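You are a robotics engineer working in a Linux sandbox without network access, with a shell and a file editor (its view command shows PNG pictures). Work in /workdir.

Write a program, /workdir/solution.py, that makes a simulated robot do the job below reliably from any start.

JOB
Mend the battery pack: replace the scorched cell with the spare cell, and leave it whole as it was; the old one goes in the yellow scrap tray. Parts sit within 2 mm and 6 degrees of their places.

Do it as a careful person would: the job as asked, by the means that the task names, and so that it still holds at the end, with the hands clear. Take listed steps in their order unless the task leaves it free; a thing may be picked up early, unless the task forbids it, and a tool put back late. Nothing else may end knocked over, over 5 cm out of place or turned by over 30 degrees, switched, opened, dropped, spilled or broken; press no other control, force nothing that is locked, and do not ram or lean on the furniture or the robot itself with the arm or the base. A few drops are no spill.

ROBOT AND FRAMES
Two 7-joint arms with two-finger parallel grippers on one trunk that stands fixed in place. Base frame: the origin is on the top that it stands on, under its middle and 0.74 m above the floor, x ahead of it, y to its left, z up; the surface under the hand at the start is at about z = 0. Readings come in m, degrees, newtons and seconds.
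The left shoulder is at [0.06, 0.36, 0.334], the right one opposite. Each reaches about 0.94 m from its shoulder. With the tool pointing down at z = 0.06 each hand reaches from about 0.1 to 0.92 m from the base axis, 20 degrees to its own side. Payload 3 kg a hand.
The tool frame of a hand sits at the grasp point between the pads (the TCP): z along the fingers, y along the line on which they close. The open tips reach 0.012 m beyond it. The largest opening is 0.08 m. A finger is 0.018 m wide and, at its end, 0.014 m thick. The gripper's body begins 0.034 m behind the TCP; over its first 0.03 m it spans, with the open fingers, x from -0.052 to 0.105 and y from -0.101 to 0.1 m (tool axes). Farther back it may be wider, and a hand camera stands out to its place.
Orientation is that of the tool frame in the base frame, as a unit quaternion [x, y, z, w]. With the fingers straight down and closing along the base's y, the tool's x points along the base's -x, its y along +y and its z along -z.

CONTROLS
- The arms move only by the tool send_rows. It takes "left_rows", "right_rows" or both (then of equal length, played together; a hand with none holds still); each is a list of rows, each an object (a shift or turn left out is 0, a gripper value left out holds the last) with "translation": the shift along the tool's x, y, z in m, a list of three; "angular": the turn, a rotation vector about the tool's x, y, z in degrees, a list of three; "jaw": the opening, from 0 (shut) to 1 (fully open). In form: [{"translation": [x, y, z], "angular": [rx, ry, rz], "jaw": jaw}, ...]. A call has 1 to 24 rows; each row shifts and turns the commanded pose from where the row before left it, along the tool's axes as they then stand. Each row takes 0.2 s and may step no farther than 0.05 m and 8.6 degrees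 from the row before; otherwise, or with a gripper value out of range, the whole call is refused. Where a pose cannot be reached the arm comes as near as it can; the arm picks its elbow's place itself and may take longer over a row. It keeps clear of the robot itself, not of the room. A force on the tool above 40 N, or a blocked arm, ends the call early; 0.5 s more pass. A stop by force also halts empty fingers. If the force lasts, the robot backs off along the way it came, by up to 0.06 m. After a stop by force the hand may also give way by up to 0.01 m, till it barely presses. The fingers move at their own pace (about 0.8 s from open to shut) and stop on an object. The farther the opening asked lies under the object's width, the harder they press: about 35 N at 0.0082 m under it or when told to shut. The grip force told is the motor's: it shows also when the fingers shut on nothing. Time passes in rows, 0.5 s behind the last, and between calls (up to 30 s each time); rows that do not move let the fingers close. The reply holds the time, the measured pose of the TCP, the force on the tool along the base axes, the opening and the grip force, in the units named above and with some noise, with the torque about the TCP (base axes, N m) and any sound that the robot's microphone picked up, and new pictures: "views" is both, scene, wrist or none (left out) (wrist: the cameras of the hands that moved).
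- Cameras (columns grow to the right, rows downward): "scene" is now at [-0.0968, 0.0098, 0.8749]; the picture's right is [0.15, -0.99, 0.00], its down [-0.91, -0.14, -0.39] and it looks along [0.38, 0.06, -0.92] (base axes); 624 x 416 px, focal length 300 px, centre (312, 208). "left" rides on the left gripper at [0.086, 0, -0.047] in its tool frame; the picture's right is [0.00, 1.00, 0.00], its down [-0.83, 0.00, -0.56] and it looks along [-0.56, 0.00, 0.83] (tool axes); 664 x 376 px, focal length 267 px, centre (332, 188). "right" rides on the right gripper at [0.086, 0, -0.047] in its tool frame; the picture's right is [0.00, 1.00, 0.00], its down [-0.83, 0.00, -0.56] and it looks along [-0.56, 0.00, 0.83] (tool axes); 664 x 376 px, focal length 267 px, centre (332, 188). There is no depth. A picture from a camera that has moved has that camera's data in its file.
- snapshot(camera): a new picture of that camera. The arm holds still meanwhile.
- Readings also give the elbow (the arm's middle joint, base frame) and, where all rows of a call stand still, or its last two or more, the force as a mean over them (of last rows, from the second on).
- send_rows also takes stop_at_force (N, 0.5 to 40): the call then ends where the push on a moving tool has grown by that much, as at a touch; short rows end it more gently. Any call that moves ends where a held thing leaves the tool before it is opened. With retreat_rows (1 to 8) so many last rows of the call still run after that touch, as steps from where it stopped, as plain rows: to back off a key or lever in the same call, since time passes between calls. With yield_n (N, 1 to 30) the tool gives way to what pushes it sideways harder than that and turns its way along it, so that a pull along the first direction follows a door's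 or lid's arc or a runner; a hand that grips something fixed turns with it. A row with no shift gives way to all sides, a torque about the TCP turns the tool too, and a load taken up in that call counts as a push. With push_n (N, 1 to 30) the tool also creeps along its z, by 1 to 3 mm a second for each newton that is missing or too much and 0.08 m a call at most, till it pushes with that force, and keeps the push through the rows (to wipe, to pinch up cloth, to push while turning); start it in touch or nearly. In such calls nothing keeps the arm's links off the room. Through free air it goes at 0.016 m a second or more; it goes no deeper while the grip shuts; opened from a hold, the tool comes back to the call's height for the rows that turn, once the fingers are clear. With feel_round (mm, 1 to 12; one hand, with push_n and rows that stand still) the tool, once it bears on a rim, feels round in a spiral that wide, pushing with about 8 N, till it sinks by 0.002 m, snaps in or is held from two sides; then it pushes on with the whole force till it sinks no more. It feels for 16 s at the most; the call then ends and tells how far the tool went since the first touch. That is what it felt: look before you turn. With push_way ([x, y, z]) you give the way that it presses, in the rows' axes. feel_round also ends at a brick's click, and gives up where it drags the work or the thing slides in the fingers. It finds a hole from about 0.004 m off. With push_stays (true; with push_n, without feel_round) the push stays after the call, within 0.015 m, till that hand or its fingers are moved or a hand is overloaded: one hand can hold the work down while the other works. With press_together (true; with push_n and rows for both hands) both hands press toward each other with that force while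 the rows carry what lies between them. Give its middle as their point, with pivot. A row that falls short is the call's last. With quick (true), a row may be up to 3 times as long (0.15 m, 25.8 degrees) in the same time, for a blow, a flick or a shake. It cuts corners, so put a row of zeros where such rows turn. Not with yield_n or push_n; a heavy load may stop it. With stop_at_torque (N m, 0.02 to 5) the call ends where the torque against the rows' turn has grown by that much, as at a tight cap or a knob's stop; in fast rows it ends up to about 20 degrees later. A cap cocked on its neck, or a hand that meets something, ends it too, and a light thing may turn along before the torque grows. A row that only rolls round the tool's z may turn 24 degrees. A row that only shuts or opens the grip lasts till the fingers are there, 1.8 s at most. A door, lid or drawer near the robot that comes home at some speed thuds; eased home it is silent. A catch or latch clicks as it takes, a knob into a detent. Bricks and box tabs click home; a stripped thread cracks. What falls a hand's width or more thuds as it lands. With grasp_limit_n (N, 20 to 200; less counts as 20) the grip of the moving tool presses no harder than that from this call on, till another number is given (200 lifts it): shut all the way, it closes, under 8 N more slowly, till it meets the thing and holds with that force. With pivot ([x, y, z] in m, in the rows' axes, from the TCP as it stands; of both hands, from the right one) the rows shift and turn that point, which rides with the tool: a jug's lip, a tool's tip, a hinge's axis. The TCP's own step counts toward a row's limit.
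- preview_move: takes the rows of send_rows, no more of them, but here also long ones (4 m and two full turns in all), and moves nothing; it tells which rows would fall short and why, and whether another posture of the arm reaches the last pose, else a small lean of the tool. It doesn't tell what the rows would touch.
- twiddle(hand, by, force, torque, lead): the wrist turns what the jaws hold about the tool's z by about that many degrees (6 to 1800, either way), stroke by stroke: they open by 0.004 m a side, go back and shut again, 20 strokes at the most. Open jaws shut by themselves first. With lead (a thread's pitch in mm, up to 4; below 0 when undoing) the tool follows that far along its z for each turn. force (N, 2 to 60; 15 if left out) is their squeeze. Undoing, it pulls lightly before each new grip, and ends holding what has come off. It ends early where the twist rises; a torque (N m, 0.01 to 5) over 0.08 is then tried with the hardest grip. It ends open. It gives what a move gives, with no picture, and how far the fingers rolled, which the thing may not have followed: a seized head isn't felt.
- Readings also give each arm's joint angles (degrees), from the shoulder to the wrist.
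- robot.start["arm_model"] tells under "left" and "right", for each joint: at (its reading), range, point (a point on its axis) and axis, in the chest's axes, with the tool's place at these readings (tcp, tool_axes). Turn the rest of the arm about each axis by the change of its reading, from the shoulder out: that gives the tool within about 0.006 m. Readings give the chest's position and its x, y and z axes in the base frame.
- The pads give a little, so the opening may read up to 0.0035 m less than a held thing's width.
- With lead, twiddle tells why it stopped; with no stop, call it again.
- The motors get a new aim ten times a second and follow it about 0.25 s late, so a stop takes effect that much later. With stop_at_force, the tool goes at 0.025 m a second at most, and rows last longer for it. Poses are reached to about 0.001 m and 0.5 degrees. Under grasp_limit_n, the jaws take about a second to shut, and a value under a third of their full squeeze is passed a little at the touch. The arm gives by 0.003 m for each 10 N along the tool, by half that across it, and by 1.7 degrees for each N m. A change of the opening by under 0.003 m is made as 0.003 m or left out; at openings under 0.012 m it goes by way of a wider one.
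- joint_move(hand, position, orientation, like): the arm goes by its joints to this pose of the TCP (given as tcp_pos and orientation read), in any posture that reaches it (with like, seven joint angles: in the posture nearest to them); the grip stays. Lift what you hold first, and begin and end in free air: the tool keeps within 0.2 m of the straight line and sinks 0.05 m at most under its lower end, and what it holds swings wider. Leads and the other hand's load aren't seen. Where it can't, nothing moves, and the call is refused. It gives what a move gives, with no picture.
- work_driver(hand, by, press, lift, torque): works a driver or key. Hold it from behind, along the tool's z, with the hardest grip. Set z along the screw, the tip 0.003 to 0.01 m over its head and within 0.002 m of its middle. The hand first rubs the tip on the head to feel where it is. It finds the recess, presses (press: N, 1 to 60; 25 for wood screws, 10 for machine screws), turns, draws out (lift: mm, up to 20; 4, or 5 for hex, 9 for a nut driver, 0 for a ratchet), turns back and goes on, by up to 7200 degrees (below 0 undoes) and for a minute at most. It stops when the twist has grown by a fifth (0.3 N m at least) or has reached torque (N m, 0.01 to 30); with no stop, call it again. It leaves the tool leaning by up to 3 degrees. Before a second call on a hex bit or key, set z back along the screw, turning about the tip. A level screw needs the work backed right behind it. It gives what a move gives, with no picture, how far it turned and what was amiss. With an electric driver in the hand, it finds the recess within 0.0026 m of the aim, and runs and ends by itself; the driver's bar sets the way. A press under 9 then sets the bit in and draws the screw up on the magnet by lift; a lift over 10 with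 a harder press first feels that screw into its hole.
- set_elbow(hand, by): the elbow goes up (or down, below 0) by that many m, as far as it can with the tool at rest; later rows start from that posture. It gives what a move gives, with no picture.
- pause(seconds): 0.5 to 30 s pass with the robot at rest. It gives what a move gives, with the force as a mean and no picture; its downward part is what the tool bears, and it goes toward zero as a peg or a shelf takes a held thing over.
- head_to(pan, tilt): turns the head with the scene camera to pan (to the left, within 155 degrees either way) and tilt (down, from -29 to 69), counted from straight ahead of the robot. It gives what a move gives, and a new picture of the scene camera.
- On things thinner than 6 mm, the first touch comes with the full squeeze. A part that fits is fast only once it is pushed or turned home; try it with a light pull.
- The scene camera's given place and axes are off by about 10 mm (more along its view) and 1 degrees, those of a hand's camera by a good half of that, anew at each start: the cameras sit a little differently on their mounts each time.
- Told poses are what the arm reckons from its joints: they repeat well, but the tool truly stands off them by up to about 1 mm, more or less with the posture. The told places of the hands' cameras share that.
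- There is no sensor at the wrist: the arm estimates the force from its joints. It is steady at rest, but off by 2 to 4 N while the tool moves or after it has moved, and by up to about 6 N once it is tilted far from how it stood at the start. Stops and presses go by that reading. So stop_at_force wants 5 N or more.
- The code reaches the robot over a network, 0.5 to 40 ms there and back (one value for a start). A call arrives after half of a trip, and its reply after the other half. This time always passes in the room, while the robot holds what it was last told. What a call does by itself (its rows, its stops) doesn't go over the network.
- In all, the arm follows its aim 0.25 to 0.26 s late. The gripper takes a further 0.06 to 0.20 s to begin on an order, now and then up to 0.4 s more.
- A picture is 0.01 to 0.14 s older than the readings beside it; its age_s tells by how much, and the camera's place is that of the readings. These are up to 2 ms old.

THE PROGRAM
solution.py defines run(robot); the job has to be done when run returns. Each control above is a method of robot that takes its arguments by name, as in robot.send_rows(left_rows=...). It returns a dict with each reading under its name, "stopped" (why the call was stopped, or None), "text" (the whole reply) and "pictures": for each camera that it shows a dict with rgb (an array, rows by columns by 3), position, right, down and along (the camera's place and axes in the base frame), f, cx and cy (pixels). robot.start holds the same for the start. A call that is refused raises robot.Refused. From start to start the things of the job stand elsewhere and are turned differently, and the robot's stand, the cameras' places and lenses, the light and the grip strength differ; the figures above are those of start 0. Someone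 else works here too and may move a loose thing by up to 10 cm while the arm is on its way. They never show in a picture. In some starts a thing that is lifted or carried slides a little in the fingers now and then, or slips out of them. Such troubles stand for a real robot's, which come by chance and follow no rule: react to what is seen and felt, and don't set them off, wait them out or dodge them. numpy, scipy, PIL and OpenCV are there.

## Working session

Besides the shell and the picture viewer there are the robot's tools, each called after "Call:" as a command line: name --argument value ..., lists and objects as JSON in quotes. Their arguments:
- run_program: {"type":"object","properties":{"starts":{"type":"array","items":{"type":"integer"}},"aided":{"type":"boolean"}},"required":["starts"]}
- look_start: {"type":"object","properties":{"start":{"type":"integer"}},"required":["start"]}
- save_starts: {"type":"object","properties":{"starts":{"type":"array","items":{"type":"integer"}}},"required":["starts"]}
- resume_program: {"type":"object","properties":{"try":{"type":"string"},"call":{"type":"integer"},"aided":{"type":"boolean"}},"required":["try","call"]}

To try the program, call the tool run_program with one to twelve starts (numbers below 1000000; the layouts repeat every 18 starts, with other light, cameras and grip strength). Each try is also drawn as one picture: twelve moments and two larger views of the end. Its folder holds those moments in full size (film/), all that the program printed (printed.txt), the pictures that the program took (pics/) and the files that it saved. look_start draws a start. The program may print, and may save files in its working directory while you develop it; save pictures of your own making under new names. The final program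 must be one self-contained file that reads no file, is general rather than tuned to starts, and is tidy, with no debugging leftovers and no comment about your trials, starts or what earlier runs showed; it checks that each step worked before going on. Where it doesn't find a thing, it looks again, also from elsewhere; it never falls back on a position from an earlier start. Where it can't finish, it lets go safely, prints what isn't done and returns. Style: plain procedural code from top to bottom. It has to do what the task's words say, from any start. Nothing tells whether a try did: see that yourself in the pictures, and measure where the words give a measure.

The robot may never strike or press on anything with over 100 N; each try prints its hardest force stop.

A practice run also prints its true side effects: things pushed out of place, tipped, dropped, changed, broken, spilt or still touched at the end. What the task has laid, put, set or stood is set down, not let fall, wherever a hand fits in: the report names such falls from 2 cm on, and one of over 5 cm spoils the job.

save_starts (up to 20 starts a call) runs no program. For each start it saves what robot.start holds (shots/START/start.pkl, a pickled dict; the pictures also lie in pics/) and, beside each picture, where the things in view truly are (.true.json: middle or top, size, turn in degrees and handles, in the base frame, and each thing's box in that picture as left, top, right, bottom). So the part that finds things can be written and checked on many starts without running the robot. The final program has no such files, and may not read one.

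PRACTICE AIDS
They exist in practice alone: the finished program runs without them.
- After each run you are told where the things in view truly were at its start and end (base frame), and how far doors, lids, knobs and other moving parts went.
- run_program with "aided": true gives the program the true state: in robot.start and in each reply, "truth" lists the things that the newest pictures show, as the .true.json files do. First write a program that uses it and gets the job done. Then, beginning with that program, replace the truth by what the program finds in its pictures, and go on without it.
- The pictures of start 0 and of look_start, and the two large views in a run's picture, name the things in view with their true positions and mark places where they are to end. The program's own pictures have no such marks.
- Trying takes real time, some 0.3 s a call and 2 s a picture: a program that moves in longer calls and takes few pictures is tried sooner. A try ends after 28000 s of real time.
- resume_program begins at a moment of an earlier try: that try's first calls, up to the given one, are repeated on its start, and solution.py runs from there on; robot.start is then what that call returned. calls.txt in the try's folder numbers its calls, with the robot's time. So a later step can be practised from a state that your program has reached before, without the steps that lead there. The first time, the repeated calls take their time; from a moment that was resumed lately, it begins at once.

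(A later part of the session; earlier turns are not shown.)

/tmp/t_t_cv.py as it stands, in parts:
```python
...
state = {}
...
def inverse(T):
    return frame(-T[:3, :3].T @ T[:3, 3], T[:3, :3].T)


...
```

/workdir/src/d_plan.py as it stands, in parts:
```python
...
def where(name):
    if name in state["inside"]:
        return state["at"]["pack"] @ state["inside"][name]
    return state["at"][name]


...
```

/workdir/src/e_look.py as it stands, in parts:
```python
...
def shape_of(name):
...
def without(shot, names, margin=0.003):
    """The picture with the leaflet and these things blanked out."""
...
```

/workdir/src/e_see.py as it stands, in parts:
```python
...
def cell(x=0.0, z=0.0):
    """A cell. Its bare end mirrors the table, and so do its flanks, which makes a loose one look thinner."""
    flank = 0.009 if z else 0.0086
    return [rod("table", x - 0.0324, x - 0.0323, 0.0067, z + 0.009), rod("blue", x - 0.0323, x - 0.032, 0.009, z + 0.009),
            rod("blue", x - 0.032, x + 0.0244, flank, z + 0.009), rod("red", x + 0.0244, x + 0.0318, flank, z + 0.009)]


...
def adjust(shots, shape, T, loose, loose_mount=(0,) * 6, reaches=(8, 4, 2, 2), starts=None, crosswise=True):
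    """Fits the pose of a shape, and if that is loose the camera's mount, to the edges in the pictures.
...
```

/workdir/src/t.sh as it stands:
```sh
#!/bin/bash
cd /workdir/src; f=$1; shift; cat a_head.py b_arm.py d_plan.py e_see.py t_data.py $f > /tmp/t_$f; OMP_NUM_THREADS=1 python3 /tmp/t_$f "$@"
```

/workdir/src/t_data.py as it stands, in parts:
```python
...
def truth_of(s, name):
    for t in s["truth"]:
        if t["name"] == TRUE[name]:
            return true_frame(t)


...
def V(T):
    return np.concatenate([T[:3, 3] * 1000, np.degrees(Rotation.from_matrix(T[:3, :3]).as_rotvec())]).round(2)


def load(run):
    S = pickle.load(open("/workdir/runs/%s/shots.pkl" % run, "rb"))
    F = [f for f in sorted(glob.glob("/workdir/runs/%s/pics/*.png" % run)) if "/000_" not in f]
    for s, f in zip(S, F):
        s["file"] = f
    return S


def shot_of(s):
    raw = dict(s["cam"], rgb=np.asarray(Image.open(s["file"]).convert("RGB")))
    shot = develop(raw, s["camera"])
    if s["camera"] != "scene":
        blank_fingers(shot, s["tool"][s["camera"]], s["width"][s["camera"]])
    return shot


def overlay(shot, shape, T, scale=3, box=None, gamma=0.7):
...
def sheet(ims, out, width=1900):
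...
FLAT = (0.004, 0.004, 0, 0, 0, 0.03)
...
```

```bash
cd /workdir/runs; cut -c1-190 018_start0/log.txt | grep -v "press\|pulling\|view "; grep -A14 "pull right\|pull left" 018_start11/log.txt | cut -c1-170 | head -24; grep -B6 -A3 "sits spare" 018_start10/log.txt | cut -c1-190
```

```text
[   0.0] STEP look_round
[   8.2] leaflet (0.4500 0.0575 0.0000 -89.2) 0.74 None
[   8.2] see #0 right survey : pack q 0.99 (0.2907 0.0032 0.0103 -52.2)  err [6.1 5.1 9.8 | 0.1 -0.2 0.8] tilt 0 
[   8.2] see #0 right survey : spare q 0.94 (0.2259 -0.2720 0.0062 176.4)  err [-12.4 3.7 6.2 | -0.0 -0.0 2.4] tilt 0 
[   8.2] see #0 right survey : tray q 0.70 (0.2908 0.2462 0.0057 -51.4)   
[  27.2] mount right [3.2 -6.8 5.6 | 0.5 0.1 0.7] [(10, np.float32(0.41)), (10, np.float32(-0.6))]
[  27.2] see #5 right calibrate : pack q 0.97 (0.2829 0.0063 0.0000 -52.8) d [-7.2 -4.2 0.0 | 0.0 0.0 -0.6] err [-1.1 0.7 -0.5 | 0.0 0.0 0.2] tilt 0 
[  49.1] mount left [-0.5 1.6 6.7 | 0.5 -0.3 0.2] [(10, np.float32(0.49)), (10, np.float32(-1.06))]
[  49.1] see #10 left calibrate : pack q 0.93 (0.2836 0.0057 0.0000 -53.1) d [0.9 0.2 0.0 | 0.0 0.0 -0.2] err [-0.2 0.9 -0.5 | 0.0 0.0 -0.1] tilt 0 
[  55.9] leaflet (0.4350 0.0625 0.0000 -90.8) 0.86 None
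[  55.9] see #11 right survey : pack q 0.99 (0.2829 0.0070 0.0000 -52.9)  err [-1.7 1.1 -0.5 | -0.0 0.0 0.1] tilt 0 
[  55.9] see #11 right survey : spare q 0.92 (0.2142 -0.2646 -0.0002 175.1)  err [0.1 -2.4 -0.2 | -0.0 -0.0 1.1] tilt 0 
[  55.9] see #11 right survey : tray q 0.70 (0.2847 0.2490 -0.0006 -52.3)   
[  55.9] STEP take_cover_off
[  55.9] pull right (0.1200 0.0000 0.0220 -180.0) (-0.0150 0.0000 0.0250 0.0) 0.014
[  62.2] see #12 right above pack : pack q 0.98 (0.2829 0.0063 0.0001 -52.8) d [0.6 -0.5 0.1 | 0.0 -0.0 0.0] err [-1.1 0.7 -0.4 | 0.0 -0.0 0.2] tilt 0 
[  63.9] see #13 right close pack : pack q 0.90 (0.2826 0.0062 -0.0003 -52.7) d [-0.1 -0.3 -0.3 | -0.0 -0.1 0.1] err [-1.2 0.4 -0.8 | -0.0 -0.1 0.3] tilt 0 
[  68.8] grip right pack 0.0336 34.7 [ 0.3  1.4 -0.2] (0.3549 -0.0888 0.0222 127.1)
[  73.4] see #14 left above pack : pack q 0.92 (0.2840 0.0053 -0.0001 -52.8) d [1.7 0.6 -0.1 | -0.0 0.0 -0.1] err [0.4 1.0 -0.6 | -0.0 0.0 0.2] tilt 0 
[  74.9] see #15 left close pack : pack q 0.93 (0.2841 0.0052 -0.0001 -52.8) d [0.0 -0.0 -0.1 | -0.0 0.0 0.0] err [-0.1 0.2 -0.6 | -0.0 0.0 0.2] tilt 0 
[  81.8] grip left pack 0.0336 35.2 [-0.8  1.6  2.7] (0.2745 0.0170 0.0250 -53.2)
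[  85.5]    >> send_rows heard: pop
[  95.5] see #16 left carry cover : cover q 0.63 (0.1697 -0.0805 0.0393 -72.9) d [0.1 -0.0 -0.5 | -0.0 0.3 -0.0] err [0.7 0.5 -0.2 | -0.0 0.2 0.1] tilt 0 
[ 100.3] set down cover (0.1647 -0.0654 0.0174 -73.2) goal (0.1650 -0.0654 0.0174 -73.2) [0.  0.9 2.1] False
[ 103.1] STEP take_board_off
[ 103.1] move aside board left (0.0000 0.0000 0.0132 0.0) to (0.3300 0.0600 0.0000 -52.8) 0.014
[ 105.8] see #17 left above board : pack q 0.89 (0.2839 0.0059 -0.0001 -52.8) d [-0.7 0.3 -0.1 | 0.0 0.0 0.0] err [-0.2 1.3 -0.6 | 0.0 0.0 0.2] tilt 0 
[ 107.8] see #18 left close board : pack q 0.83 (0.2841 0.0053 -0.0002 -52.8) d [0.6 -0.2 -0.2 | 0.0 0.0 0.0] err [0.4 1.0 -0.7 | 0.0 0.0 0.2] tilt 0 
[ 112.0] grip left board 0.0148 35.0 [0.  1.4 1. ] (0.2838 0.0054 0.0345 -52.9)
[ 114.8] see #19 left carry board : board q 0.94 (0.3305 0.0600 0.0415 -52.9) d [0.4 0.5 1.2 | -0.0 -0.1 -0.1] err [0.3 0.4 -0.0 | -0.0 -0.1 0.1] tilt 0 
[ 119.5] set down board (0.3295 0.0599 0.0134 -52.9) goal (0.3290 0.0601 0.0130 -52.8) [-1.4  1.3  2.6] False
[ 122.5] STEP scrap_old_cell
[ 124.1] see #20 left above pack : pack q 0.81 (0.2838 0.0058 -0.0003 -52.8) d [-0.6 0.1 -0.3 | -0.0 -0.0 -0.0] err [-0.2 1.2 -0.8 | -0.0 -0.0 0.2] tilt 0 
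[ 124.1] blue shares [1.   0.   0.95]
[ 124.1] plan scorched right (0.0000 0.0000 0.0178 0.0) (0.2847 0.2490 0.0040 -52.3) 0.028
[ 131.1] see #21 right above scorched : pack q 0.90 (0.2827 0.0064 -0.0001 -52.6) d [-1.1 -0.6 -0.1 | 0.1 -0.0 0.2] err [-1.3 0.6 -0.6 | 0.1 -0.0 0.4] tilt 0 
[ 132.9] see #22 right close scorched : pack q 0.74 (0.2830 0.0059 -0.0001 -52.6) d [0.6 0.0 -0.1 | 0.0 0.0 -0.0] err [-0.7 0.6 -0.6 | 0.0 0.0 0.4] tilt 0 
[ 138.1] grip right scorched 0.0167 35.4 [ 0.2 -0.8 -1. ] (0.2828 0.0059 0.0204 -52.7)
[ 143.2] see #23 right carry scorched : scorched q 0.59 (0.2847 0.2494 0.0397 -52.4) d [-0.7 0.2 0.1 | -0.0 1.1 -0.0] err [-1.3 0.6 -0.3 | -0.1 0.7 0.6] tilt 4 
[ 143.2] see #23 right carry scorched : tray q 0.55 (0.2825 0.2536 -0.0001 -52.0) d [-5.0 1.1 -0.1 | 0.0 -0.0 0.3] err [-4.3 0.3 -0.6 | 0.0 -0.0 -0.0] tilt 0 
[ 144.2] see #24 right carry scorched : scorched q 0.63 (0.2825 0.2539 0.0373 -51.9) d [-0.5 0.0 -2.7 | -0.0 5.7 -0.0] err [-1.8 0.7 -2.7 | -0.0 5.8 0.1] tilt 4 
[ 149.0] set down scorched (0.2820 0.2541 0.0248 -52.0) goal (0.2814 0.2544 0.0240 -52.1) [ 0.3  1.4 -1.2] False
[ 151.8] in tray 0.77 0.71 (-0.0019 0.0017 0.0039 0.0)
[ 151.8] STEP put_spare_in
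[ 151.8] plan spare left (0.0000 0.0000 0.0155 0.0) (0.2830 0.0059 0.0030 -52.6) 0.028
[ 161.7] see #26 left above spare : spare q 0.84 (0.2138 -0.2669 -0.0002 174.0) d [0.1 2.3 -0.2 | -0.0 -0.0 -1.2] err [0.2 -0.1 -0.2 | -0.0 -0.0 -0.0] tilt 0 
[ 163.3] see #27 left close spare : spare q 0.86 (0.2140 -0.2667 -0.0000 174.1) d [-0.1 -0.2 -0.0 | -0.0 -0.0 0.1] err [0.1 -0.3 -0.0 | -0.0 -0.0 0.1] tilt 0 
[ 168.8] grip left spare 0.0169 35.0 [0.1 2.  2.8] (0.2141 -0.2666 0.0150 174.0)
[ 174.0] see #28 left carry spare : spare q 0.57 (0.3040 0.0858 0.0407 -52.5) d [-0.9 0.0 0.8 | -0.0 -0.8 0.1] err [0.8 0.7 0.7 | -0.1 -0.6 -0.5] tilt 2 
[ 174.0] see #28 left carry spare : pack q 0.61 (0.2835 0.0053 -0.0003 -52.8) d [0.7 0.0 -0.3 | 0.1 0.2 -0.2] err [0.0 0.6 -0.8 | 0.1 0.2 0.2] tilt 0 
[ 176.6] see #29 left carry spare : spare q 0.47 (0.2837 0.0053 0.0396 -52.9) d [-0.2 0.2 -0.2 | -0.0 -0.0 -0.0] err [0.2 0.7 0.6 | 0.1 -0.4 0.1] tilt 2 
[ 183.7] put in spare (0.2837 0.0038 0.0210 -53.0) left 0.0002 [-0.6  1.8  2.1] False
[ 186.6] see #30 left check spare : pack q 0.85 (0.2837 0.0054 0.0001 -52.8) d [-0.0 0.2 0.1 | -0.0 -0.0 0.0] err [0.1 0.8 -0.4 | -0.0 -0.0 0.2] tilt 0 
[ 186.6] sits spare 0.78 [-1.0 0.5 1.9 | -0.0 3.3 -0.1] [0.0011 0.0006 0.0037]
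[ 186.6] see #30 left check spare : spare q 0.78 (0.2835 0.0065 0.0049 -52.9) d [-1.0 0.5 1.9 | -0.0 3.3 -0.1] err [-0.8 -0.1 1.9 | -0.0 3.3 0.1] tilt 11 
[ 186.6] STEP put_board_on
[ 186.6] plan board left (0.0000 0.0000 0.0132 0.0) (0.2836 0.0054 0.0210 -52.8) 0.028
[ 189.5] see #31 left above board : board q 0.98 (0.3302 0.0599 -0.0003 -52.9) d [-0.2 -0.1 -0.3 | -0.0 0.1 -0.0] err [0.8 0.9 -0.8 | -0.0 0.1 0.1] tilt 0 
[ 191.1] see #32 left close board : board q 0.98 (0.3298 0.0598 -0.0004 -52.9) d [-0.2 -0.4 -0.4 | -0.0 0.1 -0.0] err [0.6 0.5 -0.9 | -0.0 0.1 0.1] tilt 0 
[ 196.5] grip left board 0.0148 35.1 [ 0.9 -0.5  1.5] (0.3299 0.0602 0.0126 -53.0)
[ 199.8] see #33 left carry board : board q 0.94 (0.3055 0.0851 0.0400 -53.0) d [0.1 0.8 0.2 | -0.0 0.0 -0.1] err [0.2 0.4 -0.5 | -0.0 0.0 -0.0] tilt 0 
[ 199.8] see #33 left carry board : pack q 0.24 (0.2840 0.0053 -0.0002 -55.3) d [0.3 0.3 -0.2 | 0.0 0.1 -2.5] err [0.4 1.0 -0.7 | 0.0 0.1 -2.3] tilt 0 
[ 199.8] TROUBLE the pack is not where it was
[ 199.8] STEP put_board_on
[ 202.9] see #34 left carry board : board q 0.94 (0.3296 0.0604 0.0387 -53.0) d [0.1 -0.0 -0.7 | 0.0 0.1 -0.0] err [0.1 0.7 -0.8 | 0.0 0.1 -0.0] tilt 0 
[ 207.6] set down board (0.3290 0.0601 0.0131 -53.0) goal (0.3294 0.0602 0.0131 -53.0) [-0.2  1.1  2.4] False
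[ 216.7] leaflet (0.4350 0.0600 0.0000 -90.8) 0.85 None
[ 216.7] see #35 right survey : pack q 0.93 (0.2832 0.0069 -0.0002 -52.6)  err [-1.4 1.3 -0.7 | 0.0 -0.0 0.4] tilt 0 
[ 216.7] see #35 right survey : cover q 0.89 (0.1684 -0.0785 0.0000 -72.6)  err [-1.6 -0.2 -0.5 | 0.0 0.0 0.4] tilt 0 
[ 216.7] see #35 right survey : board q 0.78 (0.3288 0.0612 -0.0000 -52.9)  err [-1.0 0.6 -0.5 | -0.0 0.0 0.1] tilt 0 
[ 216.7] see #35 right survey : tray q 0.69 (0.2848 0.2488 -0.0005 -52.4)   
[ 216.7] plan board right (0.0000 0.0000 0.0132 0.0) (0.2832 0.0069 0.0210 -52.6) 0.028
[ 221.8] see #36 right above board : board q 0.96 (0.3287 0.0603 -0.0001 -52.9) d [0.7 -0.6 -0.1 | -0.0 0.0 -0.0] err [-0.4 -0.0 -0.6 | -0.0 0.0 0.1] tilt 0 
[ 223.3] see #37 right close board : board q 0.95 (0.3287 0.0606 -0.0001 -52.8) d [-0.3 0.2 -0.1 | 0.0 0.1 0.1] err [-0.7 0.1 -0.6 | 0.0 0.1 0.2] tilt 0 
[ 228.6] grip right board 0.0148 34.5 [ 0.9  1.1 -1.3] (0.3285 0.0608 0.0127 -52.9)
[ 231.8] see #38 right carry board : board q 0.91 (0.3047 0.0858 0.0395 -52.2) d [0.0 -0.0 -0.2 | -0.0 0.0 0.1] err [-0.8 0.3 0.0 | 0.0 -0.1 -0.2] tilt 1 
[ 231.8] see #38 right carry board : pack q 0.63 (0.2830 0.0058 -0.0003 -52.7) d [0.7 -0.8 -0.3 | -0.0 0.2 -0.1] err [-0.7 0.5 -0.8 | -0.0 0.2 0.3] tilt 0 
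[ 234.4] see #39 right carry board : board q 0.55 (0.2830 0.0062 0.0402 -52.2) d [-0.1 0.1 0.2 | -0.0 0.1 0.0] err [-0.9 0.7 -0.3 | 0.1 0.2 -0.2] tilt 1 
[ 240.3] put in board (0.2827 0.0060 0.0343 -52.5) left 0.0006 [2.1 2.4 0.8] False
[ 243.0] see #40 right check board : pack q 0.93 (0.2831 0.0058 -0.0000 -52.6) d [-0.0 0.1 -0.0 | 0.1 0.1 0.1] err [-0.6 0.6 -0.5 | 0.1 0.1 0.4] tilt 0 
[ 243.0] sits board 0.80 [-0.0 0.1 0.1 | -0.0 0.2 0.4] [0.0001 0.0006 0.0003]
[ 243.0] see #40 right check board : board q 0.80 (0.2831 0.0058 0.0211 -52.2) d [-0.0 0.1 0.1 | -0.0 0.2 0.4] err [-1.2 -0.2 -0.4 | -0.0 0.2 -0.2] tilt 0 
[ 243.0] STEP put_cover_on
[ 243.0] plan cover left (0.0000 0.0000 0.0170 0.0) (0.2831 0.0058 0.0080 -52.6) 0.028
[ 250.8] see #41 left above cover : cover q 0.93 (0.1693 -0.0792 -0.0001 -72.9) d [0.9 0.7 -0.1 | -0.0 0.2 -0.3] err [-0.7 0.5 -0.6 | -0.0 0.2 0.1] tilt 0 
[ 252.4] see #42 left close cover : cover q 0.96 (0.1694 -0.0794 -0.0002 -72.9) d [0.2 0.0 -0.2 | -0.0 0.1 -0.0] err [-0.5 0.5 -0.7 | -0.0 0.1 0.1] tilt 0 
[ 257.7] grip left cover 0.0336 34.8 [0.3 1.3 0.4] (0.1692 -0.0790 0.0174 -72.9)
[ 261.9] see #43 left carry cover : cover q 0.73 (0.3055 0.0851 0.0395 -52.4) d [0.4 0.2 -0.1 | -0.1 0.0 -0.0] err [0.2 0.4 -0.0 | -0.1 -0.1 -0.4] tilt 0 
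[ 261.9] see #43 left carry cover : pack q 0.60 (0.2838 0.0045 -0.0007 -52.8) d [1.4 -0.2 -0.7 | 0.0 0.1 -0.2] err [0.9 0.3 -1.2 | 0.0 0.1 0.2] tilt 0 
[ 265.4] see #44 left carry cover : cover q 0.83 (0.2839 0.0045 0.0404 -52.5) d [0.3 0.2 0.1 | -0.0 -0.2 0.0] err [1.0 0.4 -0.1 | -0.3 -0.0 -0.5] tilt 0 
[ 272.4]    >> send_rows stopped in row 15 (left hand): the force on the tool changed by as much as was asked; the commanded pose now lies on the row's line, as far along as the tool got
[ 272.4] put in cover (0.2830 0.0056 0.0267 -52.5) left 0.0012 [-0.9  0.3  1.4] True
[ 277.9]    >> send_rows heard: snap
[ 281.8] see #45 left check cover : pack q 0.93 (0.2839 0.0057 -0.0000 -52.6) d [-0.9 0.9 -0.0 | 0.0 0.0 0.2] err [0.0 1.2 -0.5 | 0.0 0.0 0.4] tilt 0 
[ 281.8] sits cover 0.75 [-0.2 0.0 0.1 | -0.0 0.2 -0.0] [0.0002 0.     0.0005]
[ 281.8] see #45 left check cover : cover q 0.75 (0.2839 0.0058 0.0081 -52.6) d [-0.2 0.0 0.1 | -0.0 0.2 -0.0] err [-0.1 1.2 -0.4 | -0.0 0.2 0.4] tilt 0 
[ 281.8] STEP put_pack_back
[ 285.1] DONE
[  86.4] pull left (-0.1200 0.0000 0.0220 0.0) (0.0300 -0.0000 0.0250 -180.0) 0.028
[  95.9] see #15 left above pack : pack q 0.98 (0.2103 -0.0390 0.0003 -95.5) d [-1.0 -0.5 0.3 | 0.0 0.1 -0.4] err [-1.0 0.2 -0.2 | 0.0 0.1 -0.5] tilt 0 
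[  97.6] see #16 left close pack : pack q 0.95 (0.2103 -0.0392 0.0001 -95.5) d [0.2 0.1 0.1 | 0.0 0.0 0.0] err [-0.8 0.3 -0.4 | 0.0 0.0 -0.5] tilt 0 
[ 105.6] grip left pack 0.0338 29.8 [-1.6  0.7  0.4] (0.2209 0.0809 0.0215 -95.5)
[ 109.2] see #17 right above pack : pack q 0.80 (0.2110 -0.0387 -0.0001 -95.2) d [-0.6 0.7 -0.1 | -0.0 -0.0 0.2] err [-0.4 1.0 -0.6 | -0.0 -0.0 -0.2] tilt 0 
[ 110.5] see #18 right close pack : pack q 0.84 (0.2112 -0.0391 0.0003 -95.2) d [0.3 0.2 0.3 | 0.0 -0.0 0.0] err [-0.0 1.2 -0.2 | 0.0 -0.0 -0.2] tilt 0 
[ 115.2] grip right pack 0.0336 29.5 [-0.7  2.9 -2.2] (0.2086 -0.0687 0.0250 85.1)
[ 116.2] pulling (0.2079 -0.0687 0.0259 84.9) [-0.9  1.8 -4.4] [ 0.5  1.6 -0.6]
[ 117.1] pulling (0.2079 -0.0692 0.0274 84.9) [-1.5  2.3 -4.8] [0.6 1.2 1.1]
[ 118.0] pulling (0.2082 -0.0692 0.0284 84.9) [-0.9  0.4 -6.6] [1.1 1.5 2.8]
[ 119.0] pulling (0.2088 -0.0691 0.0310 85.1) [-1.8  0.  -8.4] [1.8 1.9 3.7]
[ 119.9] pulling (0.2088 -0.0692 0.0331 84.9) [-1.6  2.4 -8.9] [1.3 0.9 3.9]
[ 120.8] pulling (0.2083 -0.0694 0.0344 84.9) [-0.9  2.4 -9.1] [0.5 0.2 3.6]
[ 121.8] pulling (0.2090 -0.0690 0.0365 85.1) [-1.9  1.4 -9. ] [1.1 0.7 3.4]
[ 122.7] pulling (0.2087 -0.0693 0.0388 84.9) [-3.   1.  -8.1] [ 1.1 -0.6  3.4]
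--
[ 138.3] pull left (-0.1200 0.0000 0.0220 0.0) (0.0300 -0.0000 0.0250 -180.0) 0.028
[ 145.7] see #20 left above pack : pack q 0.98 (0.2113 -0.0391 0.0002 -95.2) d [-0.0 -0.6 0.2 | 0.0 0.0 -0.3] err [-0.9 0.2 -0.3 | 0.0 0.0 -0.2] tilt 0 
[ 147.3] see #21 left close pack : pack q 0.95 (0.2112 -0.0396 0.0001 -95.2) d [0.5 -0.1 0.1 | -0.0 0.0 0.0] err [-0.4 0.1 -0.4 | -0.0 0.0 -0.2] tilt 0 
[ 152.2] grip left pack 0.0338 30.4 [-0.1  0.9  1.1] (0.2222 0.0799 0.0222 -95.3)
[ 155.7] see #22 right above pack : pack q 0.81 (0.2122 -0.0393 -0.0001 -95.1) d [-0.3 1.0 -0.1 | -0.0 -0.1 0.1] err [-0.8 1.1 -0.6 | -0.0 -0.1 -0.1] tilt 0 
[ 157.1] see #23 right close pack : pack q 0.85 (0.2126 -0.0393 0.0001 -95.1) d [-0.1 0.5 0.1 | 0.0 0.0 0.0] err [-0.9 1.6 -0.4 | 0.0 0.0 -0.1] tilt 0 
[ 162.9] grip right pack 0.0338 30.0 [-4.   0.6  1.5] (0.2098 -0.0687 0.0253 85.1)
[ 163.8] pulling (0.2096 -0.0689 0.0261 84.9) [-2.6  1.1 -4. ] [ 1.4  0.4 -0.4]
[ 211.1] grip right spare 0.0171 30.3 [-0.9  0.1  1. ] (0.3002 0.0907 0.0145 -134.1)
[ 214.9] see #31 right carry spare : spare q 0.72 (0.2518 0.1126 0.0398 -88.1) d [1.3 -1.0 -0.2 | 0.1 -0.9 0.2] err [1.4 -1.3 -0.2 | 0.2 -1.0 -0.1] tilt 2 
[ 214.9] see #31 right carry spare : pack q 0.76 (0.1886 0.0603 -0.0005 -87.6) d [0.8 -0.4 -0.5 | 0.0 0.2 0.5] err [0.7 -0.4 -1.0 | 0.0 0.2 0.4] tilt 0 
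[ 217.3] see #32 right carry spare : spare q 0.41 (0.1890 0.0643 0.0438 -87.7) d [-4.1 0.6 3.4 | -0.0 -0.7 -0.1] err [-2.3 -1.0 2.8 | 0.1 -0.6 0.3] tilt 3 
[ 222.1] put in spare (0.1897 0.0617 0.0203 -87.7) left -0.0005 [-2.3  0.5  2.5] False
[ 225.0] see #33 right check spare : pack q 0.86 (0.1880 0.0616 -0.0002 -87.9) d [-1.3 -0.5 -0.2 | 0.1 0.0 -0.2] err [-0.6 -0.9 -0.7 | 0.1 0.0 0.1] tilt 0 
[ 225.0] sits spare 0.69 [-2.6 -0.3 2.3 | 0.0 3.2 -0.1] [0.0027 0.0003 0.004 ]
[ 225.0] see #33 right check spare : spare q 0.69 (0.1876 0.0642 0.0053 -87.9) d [-2.6 -0.3 2.3 | 0.0 3.2 -0.1] err [-2.2 -0.3 2.3 | 0.0 3.2 0.1] tilt 7 
[ 225.0] TROUBLE the spare does not sit right
[ 225.0] STEP put_spare_in
```

```bash
cd /workdir/runs; for r in 018_start0 018_start10 015_start[1-9]; do echo $r $(grep "] pull " $r/log.txt | head -1 | cut -c10-90); grep -m2 "grip .* pack" <(sed -n '/] pull /,$p' $r/log.txt) | cut -c10-60 | tr '\n' ' '; echo; grep "pulling" $r/log.txt | head -6| sed 's/.*pulling ([-0-9.]* [-0-9.]* \([0-9.]*\) [-0-9.]*) \[.* \([-0-9.]*\) *\] \[.* \([-0-9.]*\) *\].*/   \1 \2 \3;/' | tr -d '\n'; echo; done; cd ../src; cat > t_o.py <<'EOF'
# overlays from the program's own state: run/number/name[/truth]
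ims=[]
for key in sys.argv[1:]:
    r,num,name,*how=key.split("/")
    s=load(r)[int(num)]
    state.update(s["state"])
    sh=shot_of(s)
    T=where(name) if not how else truth_of(s,name)
    if name in s["held"].values() and not how: T=s["tool"][s["camera"]]@state["in hand"]
    for h,n in s["held"].items(): state["at"][n]=s["tool"][h]@state["in hand"]
    sh=without(sh,set(state["at"])-{name,"pack"})
    shape=shape_of(name)
    if name in state["inside"]:
        sh["ground"]="black"; shape=cell(0,1e-9) if name=="spare" else shape
    F,q=adjust([sh],shape,T,FLAT,reaches=(3,2,2))
    print(key,V(inverse(T)@F),q)
    ims.append(overlay(sh,shape,F,2,(0,0,664,376)).resize((930,526)))
sheet(ims,"/workdir/v/a1.png")
EOF
sed -i 's/e_see.py t_data.py/e_see.py e_look.py t_data.py/' t.sh; ./t.sh t_o.py 018_start0/33/pack 018_start0/30/spare 018_start10/33/spare 018_start0/11/pack
```

```text
018_start0 pull right (0.1200 0.0000 0.0220 -180.0) (-0.0150 0.0000 0.0250 0.0) 0.014
grip right pack 0.0336 34.7 [ 0.3  1.4 -0.2] (0.354 grip left pack 0.0336 35.2 [-0.8  1.6  2.7] (0.2745 
   0.0260 -2.1 -2.2;   0.0275 -5.3 0.7;   0.0284 -7.9 2.1;   0.0328 -0.6 -1.4;
018_start10 pull right (0.1200 0.0000 0.0220 -180.0) (0.0000 0.0000 0.0250 0.0) 0.008
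grip right pack 0.0338 30.2 [-0.4  0.7  1.2] (0.194 grip left pack 0.0334 30.1 [ 0.8 -0.6  0.4] (0.1905 
   0.0256 -1.4 0.8;   0.0274 -4.6 2.6;   0.0289 -8.3 4.8;   0.0327 -0.7 6.6;
015_start1 pull left (-0.1200 0.0000 0.0220 0.0) (0.0150 -0.0000 0.0250 -180.0) 0.014
grip left pack 0.0336 38.5 [0.8 0.7 0.6] (0.3451 0. grip right pack 0.0335 37.6 [ 0.5 -1.8  1.4] (0.256 
   0.0269 -3.3 1.4;   0.0293 -6.8 4.7;   0.0344 1.1 0.7;
015_start2 pull right (0.1200 0.0000 0.0220 -180.0) (0.0000 0.0000 0.0250 0.0) 0.008
grip right pack 0.0336 37.2 [-1.8  0.   1.2] (0.171 grip left pack 0.0333 37.1 [-0.3 -2.4 -0.5] (0.2454 
   0.0273 -2.3 ;   0.0298 -5.5 3.7;   0.0350 -0.2 -1.6;
015_start3 pull right (0.1200 0.0000 0.0220 -180.0) (0.0000 0.0000 0.0250 0.0) 0.014
grip right pack 0.0337 37.7 [ 0.1 -0.4  1.2] (0.266 grip left pack 0.0333 38.0 [-0.6  0.   0.9] (0.2100 
   0.0270 -4.3 2.4;   0.0318  18.3;
015_start4 pull right (0.1200 0.0000 0.0220 -180.0) (0.0000 0.0000 0.0250 0.0) 0.014
grip right pack 0.0336 41.1 [-0.4  1.1  2.2] (0.265 grip left pack 0.0336 41.2 [ 0.5  0.2 -2.4] (0.2772 
   0.0271 -7.3 1.4;   0.0319 -2.8 0.4;
015_start5 pull left (-0.1200 0.0000 0.0220 0.0) (0.0150 -0.0000 0.0250 -180.0) 0.014
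grip left pack 0.0336 36.5 [-0.1  0.8 -0.8] (0.2732 grip right pack 0.0336 35.5 [-0.3 -0.5 -0.1] (0.224 
   0.0271 -4.3 -0.4;   0.0292 -7.8 2.6;   0.0341 -1.5 -3.5;
015_start6 pull left (-0.1200 0.0000 0.0220 0.0) (0.0150 -0.0000 0.0250 -180.0) 0.014
grip left pack 0.0336 37.1 [ 0.1 -1.7  0.3] (0.3492 grip right pack 0.0336 37.1 [ 1.3 -1.4  0.1] (0.276 
   0.0271 -2.7 1.1;   0.0324 -2.2 -1.6;
015_start7 pull right (0.1200 0.0000 0.0220 -180.0) (0.0000 0.0000 0.0250 0.0) 0.014
grip right pack 0.0337 30.4 [ 2.3 -1.6  0.9] (0.335 grip left pack 0.0337 30.2 [1.6 1.4 0.8] (0.3561 0. 
   0.0268 -4.8 3.3;   0.0314 -0.8 2.2;
015_start8 pull left (-0.1200 0.0000 0.0220 0.0) (0.0150 -0.0000 0.0250 -180.0) 0.014
grip left pack 0.0336 39.6 [-1.9 -0.8  1.4] (0.2978 grip right pack 0.0336 40.1 [-1.9  1.8  0.7] (0.289 
   0.0271 -3.9 4.6;   0.0292 -7.8 ;   0.0350 -1.3 1.6;
015_start9 pull right (0.1200 0.0000 0.0220 -180.0) (0.0000 0.0000 0.0250 0.0) 0.014
grip right pack 0.0336 35.0 [-0.3  0.5  1.6] (0.304 grip left pack 0.0336 34.8 [ 1.7 -1.3  2.3] (0.3293 
   0.0273  1.8;   0.0318 -0.5 -0.8;
018_start0/33/pack [-0.21  0.16  0.    0.    0.    0.08] 0.5138373861133914
018_start0/30/spare [ 0.01  0.85  0.    0.    0.   -0.3 ] 0.8043996665398437
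018_start10/33/spare [-2.38 -0.97  0.    0.    0.   -0.07] 0.6530550024591603
018_start0/11/pack [-1.39  0.26  0.    0.    0.    0.19] 0.9943517177138566
```

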